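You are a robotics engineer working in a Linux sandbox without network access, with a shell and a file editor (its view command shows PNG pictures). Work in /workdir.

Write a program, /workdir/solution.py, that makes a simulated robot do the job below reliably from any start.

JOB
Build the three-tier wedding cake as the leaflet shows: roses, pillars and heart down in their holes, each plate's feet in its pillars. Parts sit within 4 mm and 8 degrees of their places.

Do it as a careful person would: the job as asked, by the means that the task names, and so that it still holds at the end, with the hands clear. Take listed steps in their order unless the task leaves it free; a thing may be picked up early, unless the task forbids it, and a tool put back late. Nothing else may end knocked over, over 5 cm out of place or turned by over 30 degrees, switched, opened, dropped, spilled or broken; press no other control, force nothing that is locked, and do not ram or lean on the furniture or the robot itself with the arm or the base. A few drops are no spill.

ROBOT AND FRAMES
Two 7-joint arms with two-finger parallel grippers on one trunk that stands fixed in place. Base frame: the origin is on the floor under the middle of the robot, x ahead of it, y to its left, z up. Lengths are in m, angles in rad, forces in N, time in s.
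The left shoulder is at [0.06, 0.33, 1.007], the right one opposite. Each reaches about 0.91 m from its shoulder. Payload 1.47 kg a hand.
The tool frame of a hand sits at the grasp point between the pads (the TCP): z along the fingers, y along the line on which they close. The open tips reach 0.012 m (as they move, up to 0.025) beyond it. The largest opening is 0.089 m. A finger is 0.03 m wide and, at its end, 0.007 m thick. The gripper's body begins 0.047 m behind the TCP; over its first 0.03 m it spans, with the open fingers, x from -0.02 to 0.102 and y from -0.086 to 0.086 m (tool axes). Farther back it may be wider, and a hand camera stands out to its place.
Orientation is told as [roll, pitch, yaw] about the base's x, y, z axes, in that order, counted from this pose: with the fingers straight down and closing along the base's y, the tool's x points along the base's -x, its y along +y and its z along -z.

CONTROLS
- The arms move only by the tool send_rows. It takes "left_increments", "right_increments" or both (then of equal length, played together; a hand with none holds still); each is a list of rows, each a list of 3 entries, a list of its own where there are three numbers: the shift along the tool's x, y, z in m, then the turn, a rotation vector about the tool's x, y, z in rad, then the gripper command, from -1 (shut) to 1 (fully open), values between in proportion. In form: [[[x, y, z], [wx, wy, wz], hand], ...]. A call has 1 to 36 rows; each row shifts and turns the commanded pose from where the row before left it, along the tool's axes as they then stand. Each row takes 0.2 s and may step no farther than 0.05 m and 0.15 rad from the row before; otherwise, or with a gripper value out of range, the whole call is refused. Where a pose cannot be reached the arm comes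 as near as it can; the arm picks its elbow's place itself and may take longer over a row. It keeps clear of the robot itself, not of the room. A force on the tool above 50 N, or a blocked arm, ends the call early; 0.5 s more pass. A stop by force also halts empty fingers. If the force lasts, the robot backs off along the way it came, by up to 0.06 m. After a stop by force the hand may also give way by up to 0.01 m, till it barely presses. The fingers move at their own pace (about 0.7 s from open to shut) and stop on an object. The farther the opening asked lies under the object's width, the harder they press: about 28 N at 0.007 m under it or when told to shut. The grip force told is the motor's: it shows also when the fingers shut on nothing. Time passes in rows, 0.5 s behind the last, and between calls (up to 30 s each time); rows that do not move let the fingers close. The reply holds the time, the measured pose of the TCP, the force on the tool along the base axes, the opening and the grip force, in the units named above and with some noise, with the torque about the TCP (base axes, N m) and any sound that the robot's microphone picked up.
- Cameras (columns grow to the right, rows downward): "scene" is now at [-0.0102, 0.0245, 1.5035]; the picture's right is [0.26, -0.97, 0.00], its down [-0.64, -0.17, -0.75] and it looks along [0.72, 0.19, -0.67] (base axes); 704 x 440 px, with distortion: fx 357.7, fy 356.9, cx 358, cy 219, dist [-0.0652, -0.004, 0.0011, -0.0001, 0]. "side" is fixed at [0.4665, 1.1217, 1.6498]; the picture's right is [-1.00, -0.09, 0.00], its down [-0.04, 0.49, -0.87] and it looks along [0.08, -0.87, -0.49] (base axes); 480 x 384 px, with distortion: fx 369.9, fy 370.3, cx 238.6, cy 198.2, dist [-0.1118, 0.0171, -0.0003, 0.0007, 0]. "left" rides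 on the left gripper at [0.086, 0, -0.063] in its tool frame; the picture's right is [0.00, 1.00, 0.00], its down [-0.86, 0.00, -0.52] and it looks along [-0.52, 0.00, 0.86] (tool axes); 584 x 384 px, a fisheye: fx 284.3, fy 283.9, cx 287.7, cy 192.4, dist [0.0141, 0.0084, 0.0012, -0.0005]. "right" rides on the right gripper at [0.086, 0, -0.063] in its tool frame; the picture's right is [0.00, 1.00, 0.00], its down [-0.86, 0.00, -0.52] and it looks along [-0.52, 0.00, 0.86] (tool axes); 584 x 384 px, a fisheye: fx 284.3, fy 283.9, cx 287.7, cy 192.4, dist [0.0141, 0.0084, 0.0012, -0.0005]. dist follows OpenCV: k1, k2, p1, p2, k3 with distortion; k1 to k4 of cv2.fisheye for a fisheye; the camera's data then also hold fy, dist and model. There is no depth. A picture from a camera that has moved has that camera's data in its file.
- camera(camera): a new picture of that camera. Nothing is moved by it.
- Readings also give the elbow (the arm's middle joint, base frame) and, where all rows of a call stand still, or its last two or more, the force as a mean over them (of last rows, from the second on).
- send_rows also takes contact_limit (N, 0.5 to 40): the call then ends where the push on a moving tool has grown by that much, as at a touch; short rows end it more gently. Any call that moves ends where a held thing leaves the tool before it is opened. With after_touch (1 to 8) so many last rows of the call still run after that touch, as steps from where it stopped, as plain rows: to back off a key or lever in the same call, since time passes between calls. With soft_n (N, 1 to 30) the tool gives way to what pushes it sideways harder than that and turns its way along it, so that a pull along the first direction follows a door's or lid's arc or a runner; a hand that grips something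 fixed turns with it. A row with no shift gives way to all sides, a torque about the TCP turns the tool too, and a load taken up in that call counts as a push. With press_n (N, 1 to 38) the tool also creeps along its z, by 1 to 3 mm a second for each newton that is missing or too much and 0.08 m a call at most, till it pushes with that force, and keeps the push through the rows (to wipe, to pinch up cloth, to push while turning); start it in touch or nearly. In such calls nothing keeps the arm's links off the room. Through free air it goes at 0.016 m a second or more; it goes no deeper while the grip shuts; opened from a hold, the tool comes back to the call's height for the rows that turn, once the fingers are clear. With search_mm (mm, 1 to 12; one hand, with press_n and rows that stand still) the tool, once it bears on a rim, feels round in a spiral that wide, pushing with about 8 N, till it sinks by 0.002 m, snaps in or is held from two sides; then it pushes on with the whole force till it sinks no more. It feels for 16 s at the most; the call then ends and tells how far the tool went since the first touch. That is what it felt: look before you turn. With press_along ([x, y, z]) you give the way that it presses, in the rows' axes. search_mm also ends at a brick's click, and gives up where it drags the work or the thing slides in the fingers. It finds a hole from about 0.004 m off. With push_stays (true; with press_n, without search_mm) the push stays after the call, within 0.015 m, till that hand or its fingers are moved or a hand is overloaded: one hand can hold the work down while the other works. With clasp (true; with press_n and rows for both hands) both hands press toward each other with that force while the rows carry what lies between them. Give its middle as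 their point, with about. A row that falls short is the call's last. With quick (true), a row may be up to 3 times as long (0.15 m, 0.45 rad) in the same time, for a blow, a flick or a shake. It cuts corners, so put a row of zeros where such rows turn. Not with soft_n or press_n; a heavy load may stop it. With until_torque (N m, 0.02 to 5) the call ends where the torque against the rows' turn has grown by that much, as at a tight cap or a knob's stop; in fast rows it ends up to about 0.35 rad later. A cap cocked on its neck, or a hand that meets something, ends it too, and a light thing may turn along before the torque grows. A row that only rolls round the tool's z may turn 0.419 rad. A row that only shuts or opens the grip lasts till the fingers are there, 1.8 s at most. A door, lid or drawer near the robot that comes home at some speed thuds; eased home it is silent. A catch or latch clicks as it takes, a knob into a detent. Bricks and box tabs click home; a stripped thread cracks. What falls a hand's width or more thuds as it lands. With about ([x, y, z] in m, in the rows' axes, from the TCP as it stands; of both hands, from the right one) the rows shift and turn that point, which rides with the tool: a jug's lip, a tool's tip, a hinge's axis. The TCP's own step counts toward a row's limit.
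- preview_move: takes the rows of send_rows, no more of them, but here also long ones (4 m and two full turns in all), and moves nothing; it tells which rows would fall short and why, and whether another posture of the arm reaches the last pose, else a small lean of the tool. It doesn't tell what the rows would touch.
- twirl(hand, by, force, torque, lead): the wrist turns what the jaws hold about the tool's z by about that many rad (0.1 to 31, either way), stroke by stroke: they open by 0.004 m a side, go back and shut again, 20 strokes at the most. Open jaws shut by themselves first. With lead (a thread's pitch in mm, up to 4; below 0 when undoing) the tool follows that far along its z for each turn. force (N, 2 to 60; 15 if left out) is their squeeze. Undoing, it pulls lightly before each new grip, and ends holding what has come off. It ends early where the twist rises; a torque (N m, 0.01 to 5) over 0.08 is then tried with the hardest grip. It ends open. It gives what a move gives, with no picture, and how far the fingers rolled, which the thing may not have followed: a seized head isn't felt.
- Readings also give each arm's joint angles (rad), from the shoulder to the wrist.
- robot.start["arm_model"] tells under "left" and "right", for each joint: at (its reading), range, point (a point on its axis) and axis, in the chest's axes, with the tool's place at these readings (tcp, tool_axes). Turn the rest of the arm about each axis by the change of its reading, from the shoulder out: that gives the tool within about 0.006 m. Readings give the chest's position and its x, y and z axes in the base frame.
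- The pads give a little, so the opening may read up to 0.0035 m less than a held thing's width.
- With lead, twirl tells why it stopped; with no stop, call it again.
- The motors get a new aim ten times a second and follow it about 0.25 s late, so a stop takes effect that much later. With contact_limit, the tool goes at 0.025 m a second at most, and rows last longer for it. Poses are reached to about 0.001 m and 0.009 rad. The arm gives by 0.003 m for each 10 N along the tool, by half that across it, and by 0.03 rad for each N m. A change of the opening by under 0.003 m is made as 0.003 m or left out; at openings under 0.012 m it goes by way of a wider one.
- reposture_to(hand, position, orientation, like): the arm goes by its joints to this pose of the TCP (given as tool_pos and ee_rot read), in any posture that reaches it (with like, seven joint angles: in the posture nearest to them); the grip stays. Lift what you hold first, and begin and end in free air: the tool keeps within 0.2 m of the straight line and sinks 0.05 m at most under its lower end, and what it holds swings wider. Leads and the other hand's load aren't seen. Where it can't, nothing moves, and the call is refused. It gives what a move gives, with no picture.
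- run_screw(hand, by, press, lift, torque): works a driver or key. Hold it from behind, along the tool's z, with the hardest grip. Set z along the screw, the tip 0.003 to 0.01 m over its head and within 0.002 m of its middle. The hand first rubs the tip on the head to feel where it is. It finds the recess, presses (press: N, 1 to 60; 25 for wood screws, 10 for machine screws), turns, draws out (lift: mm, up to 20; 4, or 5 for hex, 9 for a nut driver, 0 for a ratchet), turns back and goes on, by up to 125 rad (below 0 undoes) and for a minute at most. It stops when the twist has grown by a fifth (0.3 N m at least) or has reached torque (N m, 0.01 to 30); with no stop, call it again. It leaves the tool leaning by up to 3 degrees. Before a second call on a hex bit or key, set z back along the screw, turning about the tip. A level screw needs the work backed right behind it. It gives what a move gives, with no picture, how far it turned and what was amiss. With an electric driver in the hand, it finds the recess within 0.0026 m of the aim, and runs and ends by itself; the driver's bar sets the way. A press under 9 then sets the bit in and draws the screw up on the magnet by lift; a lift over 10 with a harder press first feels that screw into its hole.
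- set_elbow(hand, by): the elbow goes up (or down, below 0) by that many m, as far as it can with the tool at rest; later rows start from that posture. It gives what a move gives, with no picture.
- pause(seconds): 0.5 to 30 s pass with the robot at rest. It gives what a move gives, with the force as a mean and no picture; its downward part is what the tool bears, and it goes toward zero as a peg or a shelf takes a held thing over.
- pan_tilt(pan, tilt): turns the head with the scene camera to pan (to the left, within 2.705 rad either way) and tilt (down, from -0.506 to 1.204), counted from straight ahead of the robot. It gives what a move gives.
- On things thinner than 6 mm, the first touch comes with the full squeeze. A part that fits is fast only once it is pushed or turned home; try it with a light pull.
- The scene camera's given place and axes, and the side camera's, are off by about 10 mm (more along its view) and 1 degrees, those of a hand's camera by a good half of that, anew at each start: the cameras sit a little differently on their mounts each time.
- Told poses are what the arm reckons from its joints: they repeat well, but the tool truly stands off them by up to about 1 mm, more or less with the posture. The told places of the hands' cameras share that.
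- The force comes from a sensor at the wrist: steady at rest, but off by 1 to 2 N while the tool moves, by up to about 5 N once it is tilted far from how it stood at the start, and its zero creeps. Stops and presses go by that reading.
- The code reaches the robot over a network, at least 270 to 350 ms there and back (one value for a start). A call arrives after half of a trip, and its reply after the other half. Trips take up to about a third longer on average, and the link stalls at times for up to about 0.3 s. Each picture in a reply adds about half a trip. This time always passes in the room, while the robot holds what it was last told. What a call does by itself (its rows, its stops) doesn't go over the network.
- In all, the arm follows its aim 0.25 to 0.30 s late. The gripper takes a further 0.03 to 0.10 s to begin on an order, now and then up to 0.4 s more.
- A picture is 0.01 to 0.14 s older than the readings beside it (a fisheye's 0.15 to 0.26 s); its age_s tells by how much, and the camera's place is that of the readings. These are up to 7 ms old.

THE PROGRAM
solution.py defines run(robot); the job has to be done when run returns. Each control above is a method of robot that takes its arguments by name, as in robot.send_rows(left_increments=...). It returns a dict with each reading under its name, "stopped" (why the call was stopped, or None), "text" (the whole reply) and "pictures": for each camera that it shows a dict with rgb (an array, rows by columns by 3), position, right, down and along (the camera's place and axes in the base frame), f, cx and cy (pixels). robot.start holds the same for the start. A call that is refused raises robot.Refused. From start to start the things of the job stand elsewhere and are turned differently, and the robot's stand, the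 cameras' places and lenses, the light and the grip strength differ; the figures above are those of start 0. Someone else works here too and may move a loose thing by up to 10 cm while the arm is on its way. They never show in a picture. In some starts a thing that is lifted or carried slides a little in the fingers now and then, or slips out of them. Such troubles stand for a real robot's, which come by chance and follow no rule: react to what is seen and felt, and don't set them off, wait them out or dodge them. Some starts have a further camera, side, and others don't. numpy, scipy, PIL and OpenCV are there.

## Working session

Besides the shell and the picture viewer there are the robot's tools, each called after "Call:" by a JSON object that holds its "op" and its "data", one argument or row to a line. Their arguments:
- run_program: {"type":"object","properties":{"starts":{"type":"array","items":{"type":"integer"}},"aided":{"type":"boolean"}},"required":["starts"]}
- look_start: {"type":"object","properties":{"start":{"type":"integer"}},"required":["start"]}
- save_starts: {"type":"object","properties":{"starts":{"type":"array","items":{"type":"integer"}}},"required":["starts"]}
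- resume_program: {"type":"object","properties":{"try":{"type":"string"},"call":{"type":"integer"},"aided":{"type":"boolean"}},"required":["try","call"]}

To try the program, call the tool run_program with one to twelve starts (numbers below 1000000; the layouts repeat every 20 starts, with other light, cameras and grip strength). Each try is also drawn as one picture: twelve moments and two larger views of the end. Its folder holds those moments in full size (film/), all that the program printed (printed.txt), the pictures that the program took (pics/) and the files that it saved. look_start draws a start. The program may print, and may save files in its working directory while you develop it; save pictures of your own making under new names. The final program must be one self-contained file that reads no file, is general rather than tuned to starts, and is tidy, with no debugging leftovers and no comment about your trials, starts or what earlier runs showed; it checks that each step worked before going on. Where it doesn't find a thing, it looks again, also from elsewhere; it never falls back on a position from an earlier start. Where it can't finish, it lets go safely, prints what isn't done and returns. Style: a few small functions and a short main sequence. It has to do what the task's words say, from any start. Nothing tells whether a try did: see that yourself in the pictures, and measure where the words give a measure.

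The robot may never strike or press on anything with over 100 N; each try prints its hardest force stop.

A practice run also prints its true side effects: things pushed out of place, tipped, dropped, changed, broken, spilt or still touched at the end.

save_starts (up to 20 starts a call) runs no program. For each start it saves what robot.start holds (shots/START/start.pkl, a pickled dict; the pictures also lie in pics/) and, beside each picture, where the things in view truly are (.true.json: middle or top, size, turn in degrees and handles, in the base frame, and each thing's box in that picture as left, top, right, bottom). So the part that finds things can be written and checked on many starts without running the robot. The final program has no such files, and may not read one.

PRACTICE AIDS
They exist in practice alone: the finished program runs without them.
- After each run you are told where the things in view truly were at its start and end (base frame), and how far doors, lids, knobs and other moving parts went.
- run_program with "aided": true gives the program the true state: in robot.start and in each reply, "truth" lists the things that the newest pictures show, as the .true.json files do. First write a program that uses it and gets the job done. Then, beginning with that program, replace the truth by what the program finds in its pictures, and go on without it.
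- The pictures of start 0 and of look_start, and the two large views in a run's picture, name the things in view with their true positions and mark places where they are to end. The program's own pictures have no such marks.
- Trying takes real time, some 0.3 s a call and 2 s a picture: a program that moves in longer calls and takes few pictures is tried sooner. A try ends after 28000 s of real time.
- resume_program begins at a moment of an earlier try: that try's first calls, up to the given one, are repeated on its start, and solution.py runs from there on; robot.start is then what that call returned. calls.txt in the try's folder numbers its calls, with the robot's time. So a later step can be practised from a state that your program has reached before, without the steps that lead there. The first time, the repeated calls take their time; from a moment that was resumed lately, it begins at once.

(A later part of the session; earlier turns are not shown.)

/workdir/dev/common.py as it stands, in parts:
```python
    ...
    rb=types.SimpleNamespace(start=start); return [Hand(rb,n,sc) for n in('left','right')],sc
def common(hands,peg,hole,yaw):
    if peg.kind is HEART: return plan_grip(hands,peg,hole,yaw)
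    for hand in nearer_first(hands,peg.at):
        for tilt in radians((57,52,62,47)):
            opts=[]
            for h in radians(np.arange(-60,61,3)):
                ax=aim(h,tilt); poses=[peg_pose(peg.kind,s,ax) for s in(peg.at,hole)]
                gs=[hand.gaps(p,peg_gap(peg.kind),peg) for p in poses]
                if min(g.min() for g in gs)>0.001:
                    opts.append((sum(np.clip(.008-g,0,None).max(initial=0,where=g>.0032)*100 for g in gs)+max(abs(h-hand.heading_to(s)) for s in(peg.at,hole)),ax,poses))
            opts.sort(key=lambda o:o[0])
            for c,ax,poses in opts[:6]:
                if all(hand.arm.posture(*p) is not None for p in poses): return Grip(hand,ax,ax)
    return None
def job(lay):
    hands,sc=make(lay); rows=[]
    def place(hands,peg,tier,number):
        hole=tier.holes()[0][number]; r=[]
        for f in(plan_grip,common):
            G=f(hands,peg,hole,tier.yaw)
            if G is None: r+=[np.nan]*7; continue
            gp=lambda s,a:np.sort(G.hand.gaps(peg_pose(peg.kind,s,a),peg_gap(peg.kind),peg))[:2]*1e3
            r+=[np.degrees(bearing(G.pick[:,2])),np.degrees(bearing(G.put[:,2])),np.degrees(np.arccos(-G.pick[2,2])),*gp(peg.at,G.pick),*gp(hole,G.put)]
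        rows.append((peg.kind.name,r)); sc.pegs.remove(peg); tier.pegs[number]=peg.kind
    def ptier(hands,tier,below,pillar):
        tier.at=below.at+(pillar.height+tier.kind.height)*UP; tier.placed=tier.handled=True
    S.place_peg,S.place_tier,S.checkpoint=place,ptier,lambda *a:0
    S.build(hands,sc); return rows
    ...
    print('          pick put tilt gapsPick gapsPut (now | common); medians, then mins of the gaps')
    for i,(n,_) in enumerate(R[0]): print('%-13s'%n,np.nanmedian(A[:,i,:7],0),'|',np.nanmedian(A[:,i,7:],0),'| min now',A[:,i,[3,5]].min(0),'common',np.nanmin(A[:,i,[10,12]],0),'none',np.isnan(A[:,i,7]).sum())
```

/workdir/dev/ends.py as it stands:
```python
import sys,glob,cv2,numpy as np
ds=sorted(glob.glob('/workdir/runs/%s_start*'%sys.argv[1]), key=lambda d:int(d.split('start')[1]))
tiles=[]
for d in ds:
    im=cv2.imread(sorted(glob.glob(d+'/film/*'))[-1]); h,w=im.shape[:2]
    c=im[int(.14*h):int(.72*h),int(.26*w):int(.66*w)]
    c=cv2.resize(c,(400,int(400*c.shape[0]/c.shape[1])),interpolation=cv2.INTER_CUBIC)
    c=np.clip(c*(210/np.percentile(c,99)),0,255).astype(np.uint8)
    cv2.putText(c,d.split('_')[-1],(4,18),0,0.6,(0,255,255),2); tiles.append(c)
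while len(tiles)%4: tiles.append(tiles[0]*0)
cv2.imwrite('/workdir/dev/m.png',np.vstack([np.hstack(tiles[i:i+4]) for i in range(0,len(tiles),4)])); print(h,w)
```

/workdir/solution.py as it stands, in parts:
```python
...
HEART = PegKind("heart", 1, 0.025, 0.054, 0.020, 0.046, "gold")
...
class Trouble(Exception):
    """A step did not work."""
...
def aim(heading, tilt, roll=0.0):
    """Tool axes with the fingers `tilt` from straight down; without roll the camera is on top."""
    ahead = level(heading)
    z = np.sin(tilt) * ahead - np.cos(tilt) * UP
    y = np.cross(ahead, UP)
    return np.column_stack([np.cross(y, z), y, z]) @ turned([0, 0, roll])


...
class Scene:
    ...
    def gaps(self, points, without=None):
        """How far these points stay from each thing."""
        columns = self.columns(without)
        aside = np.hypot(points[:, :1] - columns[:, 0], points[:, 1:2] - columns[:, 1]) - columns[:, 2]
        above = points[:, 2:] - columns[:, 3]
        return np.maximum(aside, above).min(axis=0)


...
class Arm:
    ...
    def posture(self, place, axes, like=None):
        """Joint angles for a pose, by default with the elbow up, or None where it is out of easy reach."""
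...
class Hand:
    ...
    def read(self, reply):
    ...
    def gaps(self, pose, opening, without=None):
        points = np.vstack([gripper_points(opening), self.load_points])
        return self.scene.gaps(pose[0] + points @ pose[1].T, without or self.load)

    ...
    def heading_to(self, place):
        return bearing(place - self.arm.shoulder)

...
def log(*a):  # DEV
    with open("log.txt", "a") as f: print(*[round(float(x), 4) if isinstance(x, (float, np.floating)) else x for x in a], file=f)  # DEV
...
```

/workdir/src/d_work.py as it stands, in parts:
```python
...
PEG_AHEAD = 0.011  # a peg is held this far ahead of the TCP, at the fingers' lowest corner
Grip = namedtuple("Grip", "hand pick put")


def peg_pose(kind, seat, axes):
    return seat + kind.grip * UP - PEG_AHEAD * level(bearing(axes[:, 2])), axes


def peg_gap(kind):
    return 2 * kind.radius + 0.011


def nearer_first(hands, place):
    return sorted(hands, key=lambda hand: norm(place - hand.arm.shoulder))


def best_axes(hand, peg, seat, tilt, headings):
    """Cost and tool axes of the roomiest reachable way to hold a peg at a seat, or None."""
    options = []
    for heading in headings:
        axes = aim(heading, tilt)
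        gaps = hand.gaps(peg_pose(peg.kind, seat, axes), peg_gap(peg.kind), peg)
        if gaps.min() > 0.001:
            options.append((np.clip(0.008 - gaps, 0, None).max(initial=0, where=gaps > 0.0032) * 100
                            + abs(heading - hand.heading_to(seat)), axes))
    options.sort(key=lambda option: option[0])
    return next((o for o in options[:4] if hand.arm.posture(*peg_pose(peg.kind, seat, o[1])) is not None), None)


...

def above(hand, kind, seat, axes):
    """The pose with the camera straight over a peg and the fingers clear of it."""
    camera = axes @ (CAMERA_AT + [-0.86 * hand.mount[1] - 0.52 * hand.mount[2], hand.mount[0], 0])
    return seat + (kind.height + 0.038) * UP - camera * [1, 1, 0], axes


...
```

```bash
cd /workdir; cp -r src dev/src_060; cp solution.py dev/old060.py; python - <<'EOF'
p='src/d_work.py'; s=open(p).read()
old=s[s.index('def best_axes('):s.index('def above(')]
new='''def grip_options(hand, peg, seat, tilt, headings):
    """Cost and heading of each way to hold a peg at a seat that leaves room for the open fingers."""
    for heading in headings:
        room = hand.gaps(peg_pose(peg.kind, seat, aim(heading, tilt)), peg_gap(peg.kind), peg).min()
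        if room > 0.001:
            yield 100 * max(0.0, 0.008 - room) + (heading - hand.heading_to(seat)) ** 2, heading


def plan_grip(hands, peg, hole, yaw):
    """Chooses the hand and the tool's axes for taking a peg and for putting it in, unturned if there is room."""
    picks, puts = ([peg.yaw], [yaw]) if peg.kind is HEART else [radians(np.arange(-60, 61, 3))] * 2
    for hand, tilt in product(nearer_first(hands, peg.at), radians((57, 52, 62, 47))):
        pairs = product(grip_options(hand, peg, peg.at, tilt, picks), grip_options(hand, peg, hole, tilt, puts))
        for _, pick, put in sorted((a + b + 10 * abs(put - pick), pick, put) for (a, pick), (b, put) in pairs)[:12]:
            poses = peg_pose(peg.kind, peg.at, aim(pick, tilt)), peg_pose(peg.kind, hole, aim(put, tilt))
            if all(hand.arm.posture(*pose) is not None for pose in poses):
                log("plan", hand.name, np.degrees([tilt, pick, put]), [round(float(hand.gaps(p, peg_gap(peg.kind), peg).min()) * 1e3, 1) for p in poses])  # DEV
                return hand, aim(pick, tilt), aim(put, tilt)
    raise Trouble(f"no hand can bring the {peg.kind.name} to its hole")


'''
s=s.replace(old,new).replace('Grip = namedtuple("Grip", "hand pick put")\n','')
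open(p,'w').write(s)
p='dev/common.py'; s=open(p).read()
old=s[s.index('def common('):s.index('def job(')]
s=s.replace(old,'''src=open('/workdir/dev/old060.py').read(); G={**S.__dict__,'Grip':namedtuple("Grip","hand pick put")}
exec(src[src.index('def best_axes('):src.index('def above(')],G); Grip=G['Grip']
def common(*a): return Grip(*S.plan_grip(*a))
plan_grip=G['plan_grip']
''')
s=s.replace("'none',np.isnan(A[:,i,7]).sum())","'turn',abs(A[:,i,7]-A[:,i,8]).max().round(),'range',A[:,i,7].min().round(),A[:,i,7].max().round())")
open(p,'w').write(s)
EOF
./mk.sh; time python dev/common.py
```

```text
1370 solution.py
          pick put tilt gapsPick gapsPut (now | common); medians, then mins of the gaps
pink rose     [14.1 24.7 57.   1.5  4.   4.  68.9] | [ 9.   9.  57.   3.5  4.   4.  76.4] | min now [1.5 4. ] common [1.5 4. ] turn 0.0 range 6.0 21.0
pink rose     [ 8.3 31.8 57.   4.   4.   4.  50.1] | [ 9.   9.  57.   4.   4.   4.  33.3] | min now [1.5 4. ] common [3.7 4. ] turn 0.0 range 6.0 9.0
red rose      [19.6 27.1 57.   6.7  6.7  6.7 26.3] | [24.  24.  57.   6.7  6.7  6.7 25.5] | min now [6.7 6.7] common [6.7 6.7] turn 0.0 range 21.0 24.0
pink rose     [ 2.3 21.9 57.   4.   4.   4.  23. ] | [ 9.   9.  57.   4.   4.   4.  18.2] | min now [4. 4.] common [4. 4.] turn 0.0 range 6.0 9.0
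pink rose     [-3.7 29.8 57.   4.   4.   4.  32.3] | [12.  12.  57.   4.   4.   4.  39.8] | min now [4. 4.] common [4. 4.] turn 0.0 range 12.0 15.0
long pillar   [  0.7 -23.6  57.    8.3  14.5  14.8  16.7] | [ 0.   0.  57.   8.3 14.5  9.7 16.7] | min now [ 1.1 14.8] common [7.8 9.7] turn 0.0 range -3.0 3.0
long pillar   [  0.5 -18.8  57.    8.3  14.5   9.7  21.8] | [ 0.   0.  57.   8.3 14.5  9.7 14.6] | min now [1.2 9.7] common [7.8 9.7] turn 0.0 range -3.0 3.0
long pillar   [  0.6 -25.9  57.    8.3  14.5   7.9  21.8] | [ 0.   0.  57.   8.3 14.5 11.7 16.7] | min now [7.7 7.4] common [ 7.8 11. ] turn 0.0 range -3.0 3.0
long pillar   [  6.3 -20.6  57.   14.5  15.   16.7  17.1] | [-6.  -6.  57.  14.5 14.5 14.3 16.7] | min now [14.5 16.6] common [14.5 13.3] turn 0.0 range -9.0 -6.0
yellow rose   [18.3 25.4 57.   1.4  3.7  3.7 55.7] | [27.  27.  57.   3.7  3.7  3.7 55.7] | min now [1.  3.7] common [3.2 3.7] turn 0.0 range 24.0 30.0
yellow rose   [ 7.4 30.2 57.   3.7  3.7  3.7 25.7] | [18.  18.  57.   3.7  3.7  3.7 28. ] | min now [3.7 3.7] common [3.7 3.7] turn 0.0 range 18.0 21.0
yellow rose   [ 2.  23.7 57.   3.7  3.7  3.7 38.3] | [12.  12.  57.   3.7  3.7  3.7 33.9] | min now [3.7 3.7] common [3.7 3.7] turn 0.0 range 12.0 15.0
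yellow rose   [-3.4 28.8 57.   3.7  3.7  3.7 25.9] | [12.  12.  57.   3.7  3.7  3.7 29.1] | min now [3.7 3.7] common [3.7 3.7] turn 0.0 range 12.0 15.0
short pillar  [-11.2   0.8  57.    2.1  10.4   2.5   7.3] | [ 9.   9.  57.  10.4 10.4  5.4 10.2] | min now [1.3 1.7] common [10.4  5. ] turn 0.0 range 6.0 9.0
short pillar  [-10.4 -19.8  57.    2.3  10.4   5.7   6.8] | [-3.  -3.  57.   7.8 10.4  3.2  6.4] | min now [1.4 5.7] common [6.4 2.8] turn 0.0 range -6.0 -3.0
short pillar  [  0.7 -36.2  57.    8.1  10.4   8.8  10.4] | [-3.  -3.  57.   7.7 10.4  4.5  7.3] | min now [8.1 7.1] common [6.4 3.8] turn 0.0 range -6.0 -3.0
short pillar  [ 7.  -3.2 57.  10.4 10.4  1.8  4.7] | [ 0.   0.  57.  10.4 10.4  3.4  4.3] | min now [10.4  1. ] common [10.4  3. ] turn 0.0 range 0.0 3.0
heart         [ 0.   0.  57.  22.4 22.4 22.4 70.4] | [ 0.   0.  57.  22.4 22.4 22.4 70.4] | min now [22.4 22.4] common [22.4 22.4] turn 0.0 range -2.0 2.0
real	0m32.933s
user	0m58.586s
sys	0m1.665s
```

Call:
{"op": "run_program", "data": {
  "starts": [8101,27342,50963,194408,700212,333337]
}}

```text
start 8101: the program ran to its end; ended at 796 s after 473 calls; force stops 0; side effects: none; picture: runs/061_start8101/film.png
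truly, at the start (base frame, m): bottom cake tier middle [0.775, 0.032, 0.779], turned -91.0 degrees; pink sugar rose middle [0.619, -0.371, 0.762], turned -91.0 degrees; pink sugar rose middle [0.62, -0.311, 0.762], turned -91.0 degrees; pink sugar rose middle [0.621, -0.251, 0.762], turned -91.0 degrees; pink sugar rose middle [0.622, -0.191, 0.762], turned -91.0 degrees; large red sugar rose middle [0.623, -0.131, 0.765], turned -91.0 degrees; long pillar middle [0.682, 0.208, 0.783], turned -91.0 degrees; long pillar middle [0.683, 0.27, 0.783], turned -91.0 degrees; long pillar middle [0.684, 0.332, 0.783], turned -91.0 degrees; long pillar middle [0.684, 0.394, 0.783], turned -91.0 degrees; middle cake tier middle [0.823, 0.296, 0.79], turned -91.0 degrees; small yellow sugar rose middle [0.689, -0.372, 0.76], turned -91.0 degrees; small yellow sugar rose middle [0.69, -0.312, 0.76], turned -91.0 degrees; small yellow sugar rose middle [0.691, -0.252, 0.76], turned -91.0 degrees; small yellow sugar rose middle [0.692, -0.192, 0.76], turned -91.0 degrees; short pillar middle [0.617, 0.209, 0.773], turned -91.0 degrees
truly, at the end (base frame, m): bottom cake tier middle [0.775, 0.032, 0.779], turned -91.0 degrees; pink sugar rose middle [0.696, 0.033, 0.822], turned -91.0 degrees; pink sugar rose middle [0.774, -0.047, 0.822], turned -92.0 degrees; pink sugar rose middle [0.776, 0.111, 0.822], turned -92.0 degrees; pink sugar rose middle [0.854, 0.031, 0.822], turned -90.0 degrees; large red sugar rose middle [0.775, 0.031, 0.825], turned -90.0 degrees; long pillar middle [0.811, -0.006, 0.843], turned -90.0 degrees; long pillar middle [0.812, 0.068, 0.843], turned -92.0 degrees; long pillar middle [0.737, -0.005, 0.843], turned -107.0 degrees; long pillar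 middle [0.739, 0.069, 0.843], turned -89.0 degrees; middle cake tier middle [0.775, 0.032, 0.913], turned -91.0 degrees; small yellow sugar rose middle [0.723, 0.033, 0.945], turned -92.0 degrees; small yellow sugar rose middle [0.775, -0.02, 0.945], turned -92.0 degrees; small yellow sugar rose middle [0.776, 0.084, 0.945], turned -91.0 degrees; short pillar middle [0.801, 0.006, 0.958], turned -98.0 degrees; short pillar middle [0.802, 0.057, 0.958], turned -71.0 degrees
The cake is built.

start 27342: the program ran to its end; ended at 809 s after 454 calls; force stops 0; side effects: none; picture: runs/061_start27342/film.png
truly, at the start (base frame, m): bottom cake tier middle [0.784, 0.051, 0.779], turned -88.0 degrees; pink sugar rose middle [0.645, -0.358, 0.762], turned -88.0 degrees; pink sugar rose middle [0.644, -0.298, 0.762], turned -88.0 degrees; pink sugar rose middle [0.642, -0.238, 0.762], turned -88.0 degrees; pink sugar rose middle [0.64, -0.178, 0.762], turned -88.0 degrees; large red sugar rose middle [0.639, -0.118, 0.765], turned -88.0 degrees; long pillar middle [0.684, 0.223, 0.783], turned -88.0 degrees; long pillar middle [0.682, 0.285, 0.783], turned -88.0 degrees; long pillar middle [0.68, 0.347, 0.783], turned -88.0 degrees; long pillar middle [0.679, 0.409, 0.783], turned -88.0 degrees; middle cake tier middle [0.821, 0.317, 0.79], turned -88.0 degrees; small yellow sugar rose middle [0.715, -0.356, 0.76], turned -88.0 degrees; small yellow sugar rose middle [0.714, -0.296, 0.76], turned -88.0 degrees; small yellow sugar rose middle [0.712, -0.236, 0.76], turned -88.0 degrees; small yellow sugar rose middle [0.71, -0.176, 0.76], turned -88.0 degrees; short pillar middle [0.619, 0.221, 0.773], turned -88.0 degrees
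truly, at the end (base frame, m): bottom cake tier middle [0.784, 0.051, 0.779], turned -88.0 degrees; pink sugar rose middle [0.705, 0.048, 0.822], turned -89.0 degrees; pink sugar rose middle [0.787, -0.028, 0.822], turned -88.0 degrees; pink sugar rose middle [0.782, 0.13, 0.822], turned -89.0 degrees; pink sugar rose middle [0.863, 0.054, 0.822], turned -88.0 degrees; long pillar middle [0.822, 0.016, 0.843], turned -88.0 degrees; long pillar middle [0.82, 0.088, 0.843], turned -88.0 degrees; long pillar middle [0.749, 0.014, 0.843], turned -89.0 degrees; long pillar middle [0.746, 0.087, 0.843], turned -73.0 degrees; middle cake tier middle [0.784, 0.051, 0.913], turned -88.0 degrees; small yellow sugar rose middle [0.733, 0.05, 0.945], turned -88.0 degrees; small yellow sugar rose middle [0.786, 0.0, 0.945], turned -90.0 degrees; small yellow sugar rose middle [0.783, 0.104, 0.945], turned -88.0 degrees; short pillar middle [0.811, 0.026, 0.958], turned -90.0 degrees; short pillar middle [0.81, 0.077, 0.958], turned -87.0 degrees; short pillar middle [0.76, 0.025, 0.958], turned -87.0 degrees
The cake is built.

start 50963: the program ran to its end; ended at 817 s after 462 calls; force stops 0; side effects: none; picture: runs/061_start50963/film.png
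truly, at the start (base frame, m): bottom cake tier middle [0.776, 0.03, 0.779], turned -92.0 degrees; pink sugar rose middle [0.614, -0.37, 0.762], turned -92.0 degrees; pink sugar rose middle [0.615, -0.31, 0.762], turned -92.0 degrees; pink sugar rose middle [0.617, -0.25, 0.762], turned -92.0 degrees; pink sugar rose middle [0.619, -0.19, 0.762], turned -92.0 degrees; large red sugar rose middle [0.621, -0.13, 0.765], turned -92.0 degrees; long pillar middle [0.686, 0.208, 0.783], turned -92.0 degrees; long pillar middle [0.688, 0.27, 0.783], turned -92.0 degrees; long pillar middle [0.69, 0.332, 0.783], turned -92.0 degrees; long pillar middle [0.692, 0.394, 0.783], turned -92.0 degrees; middle cake tier middle [0.829, 0.294, 0.79], turned -92.0 degrees; small yellow sugar rose middle [0.684, -0.372, 0.76], turned -92.0 degrees; small yellow sugar rose middle [0.685, -0.312, 0.76], turned -92.0 degrees; small yellow sugar rose middle [0.687, -0.252, 0.76], turned -92.0 degrees; small yellow sugar rose middle [0.689, -0.192, 0.76], turned -92.0 degrees; short pillar middle [0.621, 0.21, 0.773], turned -92.0 degrees
truly, at the end (base frame, m): bottom cake tier middle [0.776, 0.03, 0.779], turned -92.0 degrees; pink sugar rose middle [0.697, 0.033, 0.822], turned -91.0 degrees; pink sugar rose middle [0.774, -0.048, 0.822], turned -92.0 degrees; pink sugar rose middle [0.779, 0.11, 0.822], turned -92.0 degrees; pink sugar rose middle [0.855, 0.028, 0.822], turned -91.0 degrees; large red sugar rose middle [0.777, 0.031, 0.825], turned -92.0 degrees; long pillar middle [0.812, -0.007, 0.843], turned -92.0 degrees; long pillar middle [0.814, 0.066, 0.843], turned -91.0 degrees; long pillar middle [0.738, -0.005, 0.843], turned -93.0 degrees; long pillar middle [0.74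, 0.069, 0.843], turned -91.0 degrees; middle cake tier middle [0.776, 0.03, 0.913], turned -91.0 degrees; small yellow sugar rose middle [0.724, 0.031, 0.945], turned -92.0 degrees; small yellow sugar rose middle [0.775, -0.021, 0.945], turned -91.0 degrees; small yellow sugar rose middle [0.777, 0.083, 0.945], turned -90.0 degrees; short pillar middle [0.801, 0.004, 0.958], turned -92.0 degrees; short pillar middle [0.802, 0.055, 0.958], turned -90.0 degrees
The cake is built.

start 194408: the program ran to its end; ended at 810 s after 458 calls; force stops 0; side effects: none; picture: runs/061_start194408/film.png
truly, at the start (base frame, m): bottom cake tier middle [0.775, 0.047, 0.779], turned -90.0 degrees; pink sugar rose middle [0.626, -0.358, 0.762], turned -90.0 degrees; pink sugar rose middle [0.626, -0.298, 0.762], turned -90.0 degrees; pink sugar rose middle [0.626, -0.238, 0.762], turned -90.0 degrees; pink sugar rose middle [0.626, -0.178, 0.762], turned -90.0 degrees; large red sugar rose middle [0.625, -0.118, 0.765], turned -90.0 degrees; long pillar middle [0.679, 0.222, 0.783], turned -90.0 degrees; long pillar middle [0.679, 0.284, 0.783], turned -90.0 degrees; long pillar middle [0.679, 0.346, 0.783], turned -90.0 degrees; long pillar middle [0.679, 0.408, 0.783], turned -90.0 degrees; middle cake tier middle [0.819, 0.312, 0.79], turned -90.0 degrees; small yellow sugar rose middle [0.696, -0.358, 0.76], turned -90.0 degrees; small yellow sugar rose middle [0.696, -0.298, 0.76], turned -90.0 degrees; small yellow sugar rose middle [0.696, -0.238, 0.76], turned -90.0 degrees; small yellow sugar rose middle [0.696, -0.178, 0.76], turned -90.0 degrees; short pillar middle [0.614, 0.222, 0.773], turned -90.0 degrees
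truly, at the end (base frame, m): bottom cake tier middle [0.775, 0.047, 0.779], turned -90.0 degrees; pink sugar rose middle [0.696, 0.047, 0.822], turned -90.0 degrees; pink sugar rose middle [0.776, -0.032, 0.822], turned -90.0 degrees; pink sugar rose middle [0.775, 0.126, 0.822], turned -91.0 degrees; large red sugar rose middle [0.775, 0.048, 0.825], turned -90.0 degrees; long pillar middle [0.812, 0.011, 0.843], turned -89.0 degrees; long pillar middle [0.812, 0.084, 0.843], turned -99.0 degrees; long pillar middle [0.739, 0.01, 0.843], turned -89.0 degrees; long pillar middle [0.739, 0.084, 0.843], turned -89.0 degrees; middle cake tier middle [0.776, 0.047, 0.913], turned -90.0 degrees; small yellow sugar rose middle [0.724, 0.047, 0.945], turned -90.0 degrees; small yellow sugar rose middle [0.777, -0.005, 0.945], turned -91.0 degrees; small yellow sugar rose middle [0.777, 0.099, 0.945], turned -86.0 degrees; short pillar middle [0.802, 0.021, 0.958], turned -92.0 degrees; short pillar middle [0.802, 0.072, 0.958], turned -89.0 degrees; short pillar middle [0.751, 0.021, 0.958], turned -89.0 degrees
The cake is built.

start 700212: the program ran to its end; ended at 800 s after 459 calls; force stops 0; side effects: none; picture: runs/061_start700212/film.png
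truly, at the start (base frame, m): bottom cake tier middle [0.782, 0.041, 0.779], turned -92.0 degrees; pink sugar rose middle [0.62, -0.359, 0.762], turned -92.0 degrees; pink sugar rose middle [0.621, -0.299, 0.762], turned -92.0 degrees; pink sugar rose middle [0.623, -0.239, 0.762], turned -92.0 degrees; pink sugar rose middle [0.625, -0.179, 0.762], turned -92.0 degrees; large red sugar rose middle [0.627, -0.119, 0.765], turned -92.0 degrees; long pillar middle [0.693, 0.219, 0.783], turned -92.0 degrees; long pillar middle [0.695, 0.281, 0.783], turned -92.0 degrees; long pillar middle [0.697, 0.343, 0.783], turned -92.0 degrees; long pillar middle [0.699, 0.405, 0.783], turned -92.0 degrees; middle cake tier middle [0.836, 0.304, 0.79], turned -92.0 degrees; small yellow sugar rose middle [0.69, -0.361, 0.76], turned -92.0 degrees; small yellow sugar rose middle [0.691, -0.301, 0.76], turned -92.0 degrees; small yellow sugar rose middle [0.693, -0.241, 0.76], turned -92.0 degrees; small yellow sugar rose middle [0.695, -0.181, 0.76], turned -92.0 degrees; short pillar middle [0.628, 0.221, 0.773], turned -92.0 degrees
truly, at the end (base frame, m): bottom cake tier middle [0.782, 0.041, 0.779], turned -92.0 degrees; pink sugar rose middle [0.704, 0.044, 0.822], turned -92.0 degrees; pink sugar rose middle [0.78, -0.037, 0.822], turned -92.0 degrees; pink sugar rose middle [0.785, 0.119, 0.822], turned -93.0 degrees; pink sugar rose middle [0.862, 0.039, 0.822], turned -93.0 degrees; large red sugar rose middle [0.782, 0.041, 0.825], turned -92.0 degrees; long pillar middle [0.818, 0.003, 0.843], turned -91.0 degrees; long pillar middle [0.821, 0.076, 0.843], turned -91.0 degrees; long pillar middle [0.744, 0.005, 0.843], turned -91.0 degrees; long pillar middle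 [0.747, 0.079, 0.843], turned -91.0 degrees; middle cake tier middle [0.783, 0.041, 0.913], turned -91.0 degrees; small yellow sugar rose middle [0.731, 0.042, 0.945], turned -92.0 degrees; small yellow sugar rose middle [0.782, -0.01, 0.945], turned -92.0 degrees; small yellow sugar rose middle [0.784, 0.094, 0.945], turned -91.0 degrees; short pillar middle [0.808, 0.015, 0.958], turned -92.0 degrees; short pillar middle [0.809, 0.066, 0.958], turned -91.0 degrees
The cake is built.

start 333337: the program ran to its end; ended at 810 s after 458 calls; force stops 0; side effects: none; picture: runs/061_start333337/film.png
truly, at the start (base frame, m): bottom cake tier middle [0.785, 0.027, 0.779], turned -91.0 degrees; pink sugar rose middle [0.628, -0.375, 0.762], turned -91.0 degrees; pink sugar rose middle [0.629, -0.315, 0.762], turned -91.0 degrees; pink sugar rose middle [0.63, -0.255, 0.762], turned -91.0 degrees; pink sugar rose middle [0.631, -0.195, 0.762], turned -91.0 degrees; large red sugar rose middle [0.632, -0.135, 0.765], turned -91.0 degrees; long pillar middle [0.693, 0.204, 0.783], turned -91.0 degrees; long pillar middle [0.695, 0.266, 0.783], turned -91.0 degrees; long pillar middle [0.696, 0.328, 0.783], turned -91.0 degrees; long pillar middle [0.697, 0.39, 0.783], turned -91.0 degrees; middle cake tier middle [0.835, 0.291, 0.79], turned -91.0 degrees; small yellow sugar rose middle [0.698, -0.376, 0.76], turned -91.0 degrees; small yellow sugar rose middle [0.699, -0.316, 0.76], turned -91.0 degrees; small yellow sugar rose middle [0.7, -0.256, 0.76], turned -91.0 degrees; small yellow sugar rose middle [0.701, -0.196, 0.76], turned -91.0 degrees; short pillar middle [0.628, 0.205, 0.773], turned -91.0 degrees
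truly, at the end (base frame, m): bottom cake tier middle [0.785, 0.027, 0.779], turned -91.0 degrees; pink sugar rose middle [0.707, 0.028, 0.822], turned -93.0 degrees; pink sugar rose middle [0.784, -0.052, 0.822], turned -91.0 degrees; pink sugar rose middle [0.787, 0.106, 0.822], turned -92.0 degrees; pink sugar rose middle [0.865, 0.026, 0.822], turned -90.0 degrees; large red sugar rose middle [0.786, 0.027, 0.825], turned -90.0 degrees; long pillar middle [0.821, -0.01, 0.843], turned -91.0 degrees; long pillar middle [0.823, 0.063, 0.843], turned -92.0 degrees; long pillar middle [0.748, -0.009, 0.843], turned -90.0 degrees; long pillar middle [0.749, 0.065, 0.843], turned -91.0 degrees; middle cake tier middle [0.786, 0.028, 0.913], turned -91.0 degrees; small yellow sugar rose middle [0.733, 0.029, 0.945], turned -92.0 degrees; small yellow sugar rose middle [0.785, -0.025, 0.945], turned -92.0 degrees; small yellow sugar rose middle [0.787, 0.079, 0.945], turned -91.0 degrees; short pillar middle [0.811, 0.001, 0.958], turned -93.0 degrees; short pillar middle [0.812, 0.052, 0.958], turned -91.0 degrees
The cake is built.
```

```bash
cd /workdir; for d in runs/061_*; do echo $d $(cat $d/printed.txt) "tries:" $(grep -c "^try" $d/log.txt); grep -E "bottom \[|TROUBLE|NOTE|tier error|route falls|REFUSED" $d/log.txt | cut -c1-170; done; python - <<'EOF'
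import glob,re,numpy as np,collections
for run in('060','061'):
    last=collections.defaultdict(list); ref=collections.defaultdict(list)
    for f in glob.glob(f'/workdir/runs/{run}_*/log.txt'):
        for blk in open(f).read().split('=== peg ')[1:]:
            name=blk.split(' [')[0]; s=re.findall(r'probe .* short (\S+)',blk); last[name].append(float(s[-1])); ref[name].append(int(re.search(r'refresh (\d+)',blk)[1]))
    for n in last: print(run,n,'short',np.round(np.percentile(last[n],[0,50,100]),1),'holes seen',min(ref[n]),max(ref[n]))
EOF
sed -i 's/int(.14\*h):int(.72\*h)/int(.12*h):int(.78*h)/' dev/ends.py; python dev/ends.py 061; grep -A40 "=== peg long" runs/061_start8101/log.txt | grep -E "===|probe|try|socket|refresh" | cut -c1-150
```

```text
runs/061_start194408 The cake is built. tries: 19
left bottom [0.776  0.0469 0.8205] 0.1459 offset [0. 0. 0.]
right bottom [0.7761 0.0469 0.8218] 0.1129 offset [-0.1542  0.0497 -1.3358]
tier error [ 0.7081 -0.5579 -1.1051]
tier error [0.1432 0.2534 0.    ]
runs/061_start27342 The cake is built. tries: 18
left bottom [0.7844 0.051  0.821 ] 1.5322 offset [0. 0. 0.]
right bottom [0.7845 0.0521 0.8215] 1.6641 offset [-0.0569 -1.1291 -0.4936]
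tier error [ 0.2668 -0.4728 -1.1004]
tier error [-0.4003 -0.4397 -0.0001]
runs/061_start333337 The cake is built. tries: 19
left bottom [0.7858 0.0265 0.8209] -1.211 offset [0. 0. 0.]
right bottom [0.7861 0.0271 0.8217] -0.9402 offset [-0.2912 -0.576  -0.8231]
tier error [-0.3359 -0.5543 -0.8434]
tier error [-0.226   0.1436 -0.0001]
runs/061_start50963 The cake is built. tries: 19
left bottom [0.777  0.0305 0.8213] -1.6746 offset [0. 0. 0.]
right bottom [0.7758 0.0308 0.8213] -1.728 offset [ 1.258  -0.3683  0.0051]
REFUSED reposture (0.6, 0.7)
tier error [-0.4238  0.46   -1.0827]
tier error [-0.0692 -0.1295 -0.    ]
runs/061_start700212 The cake is built. tries: 20
left bottom [0.7843 0.0429 0.8215] -1.7902 offset [0. 0. 0.]
right bottom [0.7823 0.0426 0.8203] -1.7353 offset [2.0038 0.2592 1.2214]
tier error [ 0.4182 -0.4516 -1.1244]
tier error [-0.4943 -0.1315 -0.0001]
runs/061_start8101 The cake is built. tries: 19
left bottom [0.7761 0.0332 0.8213] -0.7113 offset [0. 0. 0.]
right bottom [0.7758 0.031  0.8222] -0.6765 offset [ 0.3846  2.139  -0.9138]
REFUSED reposture (0.6, 0.7)
REFUSED reposture (0.6, 0.7)
tier error [ 0.1271 -0.757  -0.8414]
REFUSED reposture (0.6, 0.7)
tier error [-0.5143 -0.6342 -0.0001]
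060 pink rose short [-0.8  0.3  0.8] holes seen 4 6
060 red rose short [-0.2  0.1  0.5] holes seen 5 5
060 long pillar short [-0.3  0.2  0.5] holes seen 1 2
060 yellow rose short [-0.7 -0.4 -0.1] holes seen 5 6
060 short pillar short [-1.  -0.4  0.2] holes seen 1 3
060 heart short [-1.6 -0.6 -0.5] holes seen 1 1
061 pink rose short [-0.7  0.1  4. ] holes seen 3 7
061 red rose short [-0.4 -0.   0.4] holes seen 5 5
061 long pillar short [-0.5 -0.   1.2] holes seen 1 3
061 yellow rose short [-1.4 -0.5  3.7] holes seen 5 6
061 short pillar short [-1.1 -0.4  1. ] holes seen 1 3
061 heart short [-1.4 -1.1 -0.6] holes seen 1 1
400 640
=== peg long pillar [0.6835 0.2085 0.7613] -> [ 0.8125 -0.0041  0.8213]
socket 0.7717 [-0.8  0.4  0. ]
refresh 3 [-0.0892  0.0141 -0.1001] -0.6967 [-0.  -0.  -0.1  0.1  0.1 -0.1]
try [ 0. -0.  0.]
probe long pillar [0. 0. 0.] short -0.1121 [0.2 0.  0.3]
socket 0.7273 [-0.4 -0.2  0. ]
=== peg long pillar [0.6835 0.2715 0.7613] -> [0.8134 0.0695 0.8213]
socket 0.8948 [ 0.  -0.6  0. ]
refresh 2 [-0.4382 -0.0568 -0.0764] -0.7543 [-0.1 -0.1  0.1  0. ]
try [ 0. -0.  0.]
probe long pillar [0. 0. 0.] short 0.0969 [0.4 0.1 2.3]
socket 0.7126 [-0.4 -1.  -0. ]
=== peg long pillar [0.685  0.333  0.7613] -> [ 0.7389 -0.0032  0.8213]
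socket 0.9102 [-0.8  0.2  0. ]
refresh 2 [-0.4072 -0.072  -0.0519] -0.682 [-0.1 -0.   0.1  0. ]
try [ 0. -0.  0.]
probe long pillar [0. 0. 0.] short -0.0501 [0.3 0.2 1. ]
socket 0.7866 [-1.   0.2  0. ]
=== peg long pillar [0.685  0.3945 0.7613] -> [0.7398 0.0704 0.8213]
socket 0.7893 [-0.4  0.8  0. ]
refresh 1 [0.059  0.1798 0.0002] -0.7133 [0. 0.]
try [ 0. -0.  0.]
probe long pillar [0. 0. 0.] short -0.0259 [-0.2  0.1  0.5]
socket 0.8352 [-0.2 -0.4  0. ]
=== tier middle tier
sockets 0.8594 [ 0.3  0.  66. ]
```

View /workdir/dev/m.png

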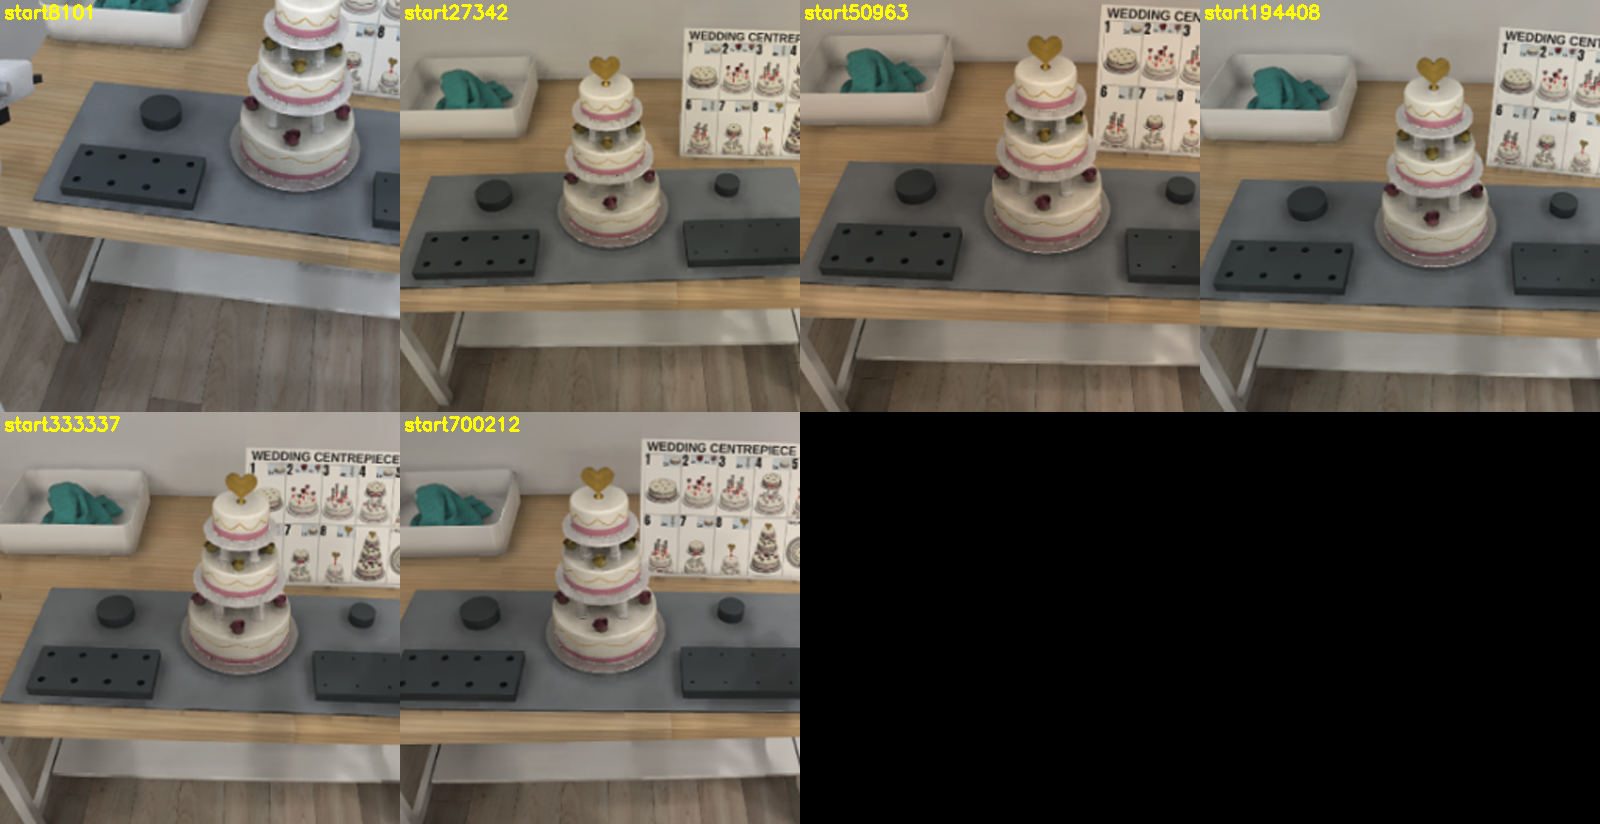

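```bash
cd /workdir; for d in runs/060_* runs/057_* runs/05[2-6]_*; do [ -f $d/log.txt ] && echo -n "$(grep -c '^try' $d/log.txt)/$(grep -c REFUSED $d/log.txt) "; done; echo; python - <<'EOF'
import glob,re
for f in sorted(glob.glob('/workdir/runs/061_*/log.txt')):
    for i,blk in enumerate(open(f).read().split('=== peg ')[1:]):
        if blk.count('\ntry')>1 or blk.count('\nprobe')>1:
            print(f.split('/')[3],i,blk.split('\n')[0]); print('\n'.join('    '+l[:130] for l in blk.split('\n') if re.match('plan|blob|socket |refresh|probe',l)))
EOF
grep -B3 -A4 REFUSED runs/061_start8101/log.txt | cut -c1-190 | head -40; cp $(ls runs/061_start8101/film/* | tail -1) /tmp/e.img; python -c "
import cv2; im=cv2.imread('/tmp/e.img'); cv2.imwrite('/workdir/dev/m1.png',cv2.resize(im,None,fx=1.5,fy=1.5))"
```

```text
20/0 22/0 18/0 22/0 18/0 18/0 19/0 18/0 19/0 18/1 18/0 25/0 18/1 18/0 24/0 1/0 
061_start194408 2 red rose [ 0.6265 -0.114   0.7605] -> [0.776  0.0469 0.8205]
    plan right [57. 24. 24.] [6.7, 6.7]
    blob red rose 0.8886 [-0.697  -3.3566 -0.    ]
    refresh 5 [-0.0852  0.2223  0.0602] 0.1813 [ 0.   0.1 -0.1 -0.  -0.   0.1 -0.  -0.1  0.1 -0. ]
    probe red rose [0. 0. 0.] short 7.3611 [ 0.4 -0.3 -0.1]
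    probe red rose [ 0.24 -0.18  0.  ] short 0.3611 [-0.3  0.   0. ]
    blob red rose 0.8589 [-0.491   1.8394 -0.    ]
061_start194408 11 yellow rose [ 0.697  -0.2985  0.7605] -> [ 0.7766 -0.0053  0.9465]
    plan right [57. 15. 15.] [3.7, 3.7]
    blob yellow rose 0.8004 [-0.8036 -0.5748  0.    ]
    refresh 6 [ 0.6981 -0.1198 -0.82  ] 0.1337 [-0.   0.3  0.3  0.  -0.1 -0.2 -0.1  0.  -0.2 -0.1  0.1 -0.1]
    probe yellow rose [0. 0. 0.] short 19.4185 [ 0.  -0.1  0.7]
    probe yellow rose [0. 0. 0.] short 3.7185 [-0.7 -0.5  0.7]
    blob yellow rose 0.7611 [-0.3885  0.8698 -0.    ]
061_start27342 2 red rose [ 0.64  -0.12   0.761] -> [0.7844 0.051  0.821 ]
    plan right [57. 24. 24.] [6.7, 6.7]
    blob red rose 0.8923 [-0.8836  3.1226  0.    ]
    refresh 5 [-0.0723  0.0083 -0.2165] 1.7029 [-0.1  0.   0.1  0.1  0.1 -0.1 -0.1  0.  -0.  -0.1]
    probe red rose [0. 0. 0.] short 11.0365 [ 0.4 -0.9 -0.7]
    probe red rose [ 0.24 -0.54  0.  ] short 0.1365 [-0.1 -0.3  0.8]
    blob red rose 0.8442 [-0.7625  1.9132  0.    ]
061_start333337 4 pink rose [ 0.6295 -0.3765  0.7609] -> [0.7068 0.0281 0.8209]
    plan right [57. 12. 12.] [4.0, 4.0]
    blob pink rose 0.9136 [-1.6024  1.5477  0.    ]
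    refresh 5 [ 0.0591  0.0362 -0.0113] -0.9887 [ 0.   0.   0.1 -0.  -0.   0.  -0.  -0.   0.   0. ]
    probe pink rose [0. 0. 0.] short 19.499 [ 0.  -0.2  0.4]
    probe pink rose [0. 0. 0.] short 8.699 [ 0.1  2.6 -0.7]
    probe pink rose [0.0346 0.8993 0.    ] short 0.099 [-0.2  2.5  0.9]
    blob pink rose 0.8782 [ 0.0671  0.3623 -0.    ]
061_start333337 8 long pillar [0.6985 0.3885 0.7609] -> [0.7498 0.064  0.8209]
    plan left [57. -9. -9.] [14.5, 14.9]
    socket 0.8779 [-0.8  0.   0. ]
    refresh 1 [-0.2602 -0.1895 -0.0011] -1.2072 [-0. -0.]
    probe long pillar [0. 0. 0.] short 12.8973 [ 0.1 -1.1 -0.3]
    probe long pillar [ 0.06 -0.66  0.  ] short -0.2027 [ 1.  -0.4  0.6]
    socket 0.7527 [-0.6 -0.2 -0. ]
061_start50963 2 red rose [ 0.6235 -0.1335  0.7613] -> [0.777  0.0305 0.8213]
    plan right [57. 24. 24.] [6.7, 6.7]
    blob red rose 0.8956 [-2.0698  5.3181  0.    ]
    refresh 5 [-0.4355  0.1955  0.0032] -1.6395 [-0.   0.1  0.   0.  -0.   0.1  0.  -0.1  0.  -0.1]
    probe red rose [0. 0. 0.] short 10.6172 [-0.3 -1.2 -0.3]
    probe red rose [-0.18 -0.72  0.  ] short 0.0172 [-0.1  0.1  1.1]
    blob red rose 0.8597 [0.6815 2.1106 0.    ]
061_start50963 12 yellow rose [ 0.685  -0.3705  0.7613] -> [0.7243 0.0329 0.9473]
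    plan right [57. 12. 12.] [3.7, 3.7]
    blob yellow rose 0.8119 [-0.4164 -0.1781  0.    ]
    refresh 5 [-0.214   0.4826 -0.3379] -1.8505 [-0.1  0.3 -0.  -0.2 -0.1 -0.   0.1 -0.   0.1 -0.1]
    probe yellow rose [0. 0. 0.] short 19.0576 [-0.2 -0.1  1.7]
    probe yellow rose [0. 0. 0.] short -1.0424 [0.3 0.3 1.1]
    blob yellow rose 0.7752 [ 0.4979 -2.219   0.    ]
061_start700212 1 pink rose [ 0.6265 -0.237   0.7615] -> [0.7868 0.1218 0.8215]
    plan right [57.  9.  9.] [4.0, 4.0]
    blob pink rose 0.8578 [-1.3955  0.7034  0.    ]
    refresh 7 [0.1162 0.5049 0.3596] -1.767 [ 0.1  0.1  0.1  0.   0.  -0.1 -0.1  0.  -0.  -0.1 -0.1 -0.  -0.   0. ]
    probe pink rose [0. 0. 0.] short 19.6375 [0.  0.3 0.2]
    probe pink rose [0. 0. 0.] short 10.9375 [-0.4  1.5 -0.4]
    probe pink rose [-0.2319  0.8696  0.    ] short 0.2375 [0.1 0.  0. ]
    blob pink rose 0.8696 [-0.9413 -0.1878 -0.    ]
061_start700212 12 yellow rose [ 0.6925 -0.3585  0.7615] -> [0.7324 0.0438 0.9475]
    plan right [57. 12. 12.] [3.7, 3.7]
    blob yellow rose 0.8204 [-1.7567  0.4702  0.    ]
    refresh 5 [-0.4729  1.1256 -0.4079] -1.2063 [-0.   0.3 -0.  -0.2 -0.1 -0.1  0.1 -0.1  0.1 -0. ]
    probe yellow rose [0. 0. 0.] short 18.9061 [-0.3  0.2  1.1]
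    probe yellow rose [0. 0. 0.] short -0.9939 [0.2 0.2 0.3]
    blob yellow rose 0.791 [-0.2723 -0.7294 -0.    ]
061_start8101 0 pink rose [ 0.625  -0.189   0.7613] -> [0.8551 0.0322 0.8213]
    plan right [57. 18. 18.] [1.5, 4.0]
    blob pink rose 0.9131 [-2.3781  0.1793  0.    ]
    refresh 3 [ 0.165  -0.7668 -0.173 ] -0.7368 [ 0.1 -0.  -0.1  0.1 -0.1 -0.1]
    probe pink rose [0. 0. 0.] short 9.3712 [-0.1 -0.2  0.1]
    probe pink rose [-0.06 -0.12  0.  ] short -0.2288 [-0.4  0.1  0.4]
    blob pink rose 0.8697 [ 0.942   1.1426 -0.    ]
061_start8101 2 red rose [ 0.6265 -0.1335  0.7613] -> [0.7761 0.0332 0.8213]
    plan right [57. 24. 24.] [6.7, 6.7]
    blob red rose 0.902 [-3.2801  4.8061  0.    ]
    refresh 5 [-0.1393 -0.1572  0.1439] -0.628 [-0.1  0.1 -0.1 -0.   0.  -0.   0.1 -0.   0.  -0. ]
    probe red rose [0. 0. 0.] short 19.2328 [-0.2 -0.1  0. ]
    probe red rose [0. 0. 0.] short -0.3672 [-0.3  0.5  1.4]
    blob red rose 0.8659 [ 0.5688  0.1526 -0.    ]
061_start8101 3 pink rose [ 0.6235 -0.3135  0.7613] -> [ 0.7752 -0.0458  0.8213]
    plan right [57.  6.  6.] [4.0, 4.0]
    blob pink rose 0.9155 [-2.5919  4.7905  0.    ]
    refresh 6 [-0.3619  0.1583 -0.9087] -0.6668 [-0.   0.1  0.1  0.  -0.1 -0.1 -0.2  0.  -0.  -0.   0.1 -0.1]
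    probe pink rose [0. 0. 0.] short 17.7079 [ 0.3 -0.4  0.1]
    probe pink rose [ 0.18 -0.24  0.  ] short 0.3079 [ 0.4 -0.5  0.6]
    blob pink rose 0.8758 [ 0.2284  1.1516 -0.    ]
061_start8101 4 pink rose [ 0.622  -0.3705  0.7613] -> [0.6972 0.0341 0.8213]
    plan right [57. 12. 12.] [4.0, 4.0]
    blob pink rose 0.9198 [-2.1425  1.7583  0.    ]
    refresh 5 [ 0.1193 -0.1106 -0.7696] -0.6649 [-0.1  0.2 -0.1 -0.2 -0.1 -0.1  0.1 -0.   0.2 -0.2]
    probe pink rose [0. 0. 0.] short 16.4678 [-0.3  0.1  0.3]
    probe pink rose [-0.18  0.06  0.  ] short -0.7322 [-0.7 -0.1  0.5]
    blob pink rose 0.8628 [ 0.5417  1.3329 -0.    ]
   picture 24 right
right rows 4 at [ 0.6104 -0.2523  0.8217] err [-0.8552  0.0201 -0.4171] q [ 0.12  0.56 -0.    2.5  -0.04 -0.9   0.  ] F [-0.3 -0.3 -0.7] gap 0.0315 t 130.8 G 25.6 
right rows 4 at [ 0.6103 -0.2528  0.957 ] err [-0.5276 -0.4899  0.0915] q [ 0.1   0.08  0.01  2.56 -0.08 -0.5   0.04] F [-0.6 -0.3 -0.4] gap 0.0315 t 132.9 G 25.8 
REFUSED reposture (0.6, 0.7)
right reposture [ 0.6308 -0.1645  0.9377] err [-0.1764  0.2522 -0.4355] q [ 0.73  0.26 -0.38  2.42  0.25 -0.51 -0.02] dq 0.03 gap 0.0315 t 135.2 
right reposture [ 0.6511 -0.0768  0.9188] err [-0.2891  0.1494 -0.5167] q [ 1.17  0.53 -0.72  2.22  0.25 -0.4   0.25] dq 0.02 gap 0.0315 t 136.7 
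right reposture [0.6724 0.0102 0.9005] err [ 0.5983 -0.6534  0.0021] q [ 1.3   0.78 -0.82  1.96  0.23 -0.26  0.49] dq 0.06 gap 0.0315 t 138.0 
right reposture [0.6922 0.0977 0.8818] err [-0.0143 -0.9562  0.1209] q [ 1.31  1.01 -0.86  1.64  0.15 -0.07  0.74] dq 0.03 gap 0.0315 t 140.2 
--
   picture 36 right
right rows 4 at [ 0.6086 -0.3723  0.8226] err [-0.3567  0.4339  0.0829] q [-0.45  0.58  0.14  2.45 -0.54 -0.86 -0.01] F [ 0.  -0.5 -0.2] gap 0.0311 t 230.3 G 25.7 
right rows 4 at [ 0.5493 -0.385   0.9224] err [-0.7831 -0.0383 -0.1585] q [-0.63  0.14  0.15  2.64 -0.91 -0.72  0.32] F [-0.2 -0.7 -0.3] gap 0.0311 t 232.5 G 26.0 
REFUSED reposture (0.6, 0.7)
right reposture [ 0.5627 -0.3048  0.9145] err [ 0.4014 -0.0445 -0.0838] q [-0.25  0.13  0.11  2.71 -0.45 -0.71  0.14] dq 0.02 gap 0.0311 t 234.5 
right reposture [ 0.575  -0.2246  0.9058] err [ 0.0944 -0.0698 -0.8883] q [ 0.18  0.19  0.02  2.67 -0.02 -0.71  0.  ] dq 0.01 gap 0.0311 t 236.0 
right reposture [ 0.588  -0.1443  0.8989] err [0.4873 0.0049 0.1073] q [ 0.66  0.3  -0.22  2.54  0.27 -0.67 -0.02] dq 0.01 gap 0.0311 t 237.6 
right reposture [ 0.6006 -0.0635  0.8911] err [0.4803 0.5796 0.2028] q [ 1.16  0.48 -0.59  2.36  0.35 -0.55  0.16] dq 0.03 gap 0.0311 t 239.3 
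--
   picture 70 right
right rows 4 at [ 0.6817 -0.2555  0.823 ] err [ 0.3309 -0.3633  0.8329] q [-0.53  0.76  0.64  2.24 -0.08 -0.66 -0.49] F [-0.1 -0.5 -0.2] gap 0.0259 t 490.4 G 25.8 
right rows 8 at [ 0.6231 -0.2739  1.062 ] err [-1.4263  0.1283 -0.5835] q [-1.88  0.36  1.89  2.39 -0.6  -0.07  0.16] F [-0.5  0.   0. ] gap 0.0259 t 494.3 G 25.9 
REFUSED reposture (0.6, 0.7)
right reposture [ 0.6418 -0.1914  1.049 ] err [ 0.1466 -0.3486  0.2057] q [-1.46  0.11  1.62  2.33 -0.41 -0.17  0.23] dq 0.31 gap 0.0259 t 496.2 
right reposture [ 0.6598 -0.1087  1.0361] err [ 0.3064 -0.5614  0.8031] q [ 0.67  0.14 -0.27  2.2   0.28 -0.19 -0.2 ] dq 0.23 gap 0.0259 t 499.7 
right reposture [ 0.6783 -0.0267  1.0217] err [ 0.9661 -1.4742 -0.0994] q [ 1.05  0.36 -0.64  2.02 -0.01 -0.15  0.26] dq 0.06 gap 0.0259 t 501.1 
right reposture [0.6953 0.058  1.0083] err [ 0.1259  0.313  -0.0019] q [ 1.12  0.58 -0.65  1.77  0.05 -0.06  0.35] dq 0.03 gap 0.0259 t 502.6 
```

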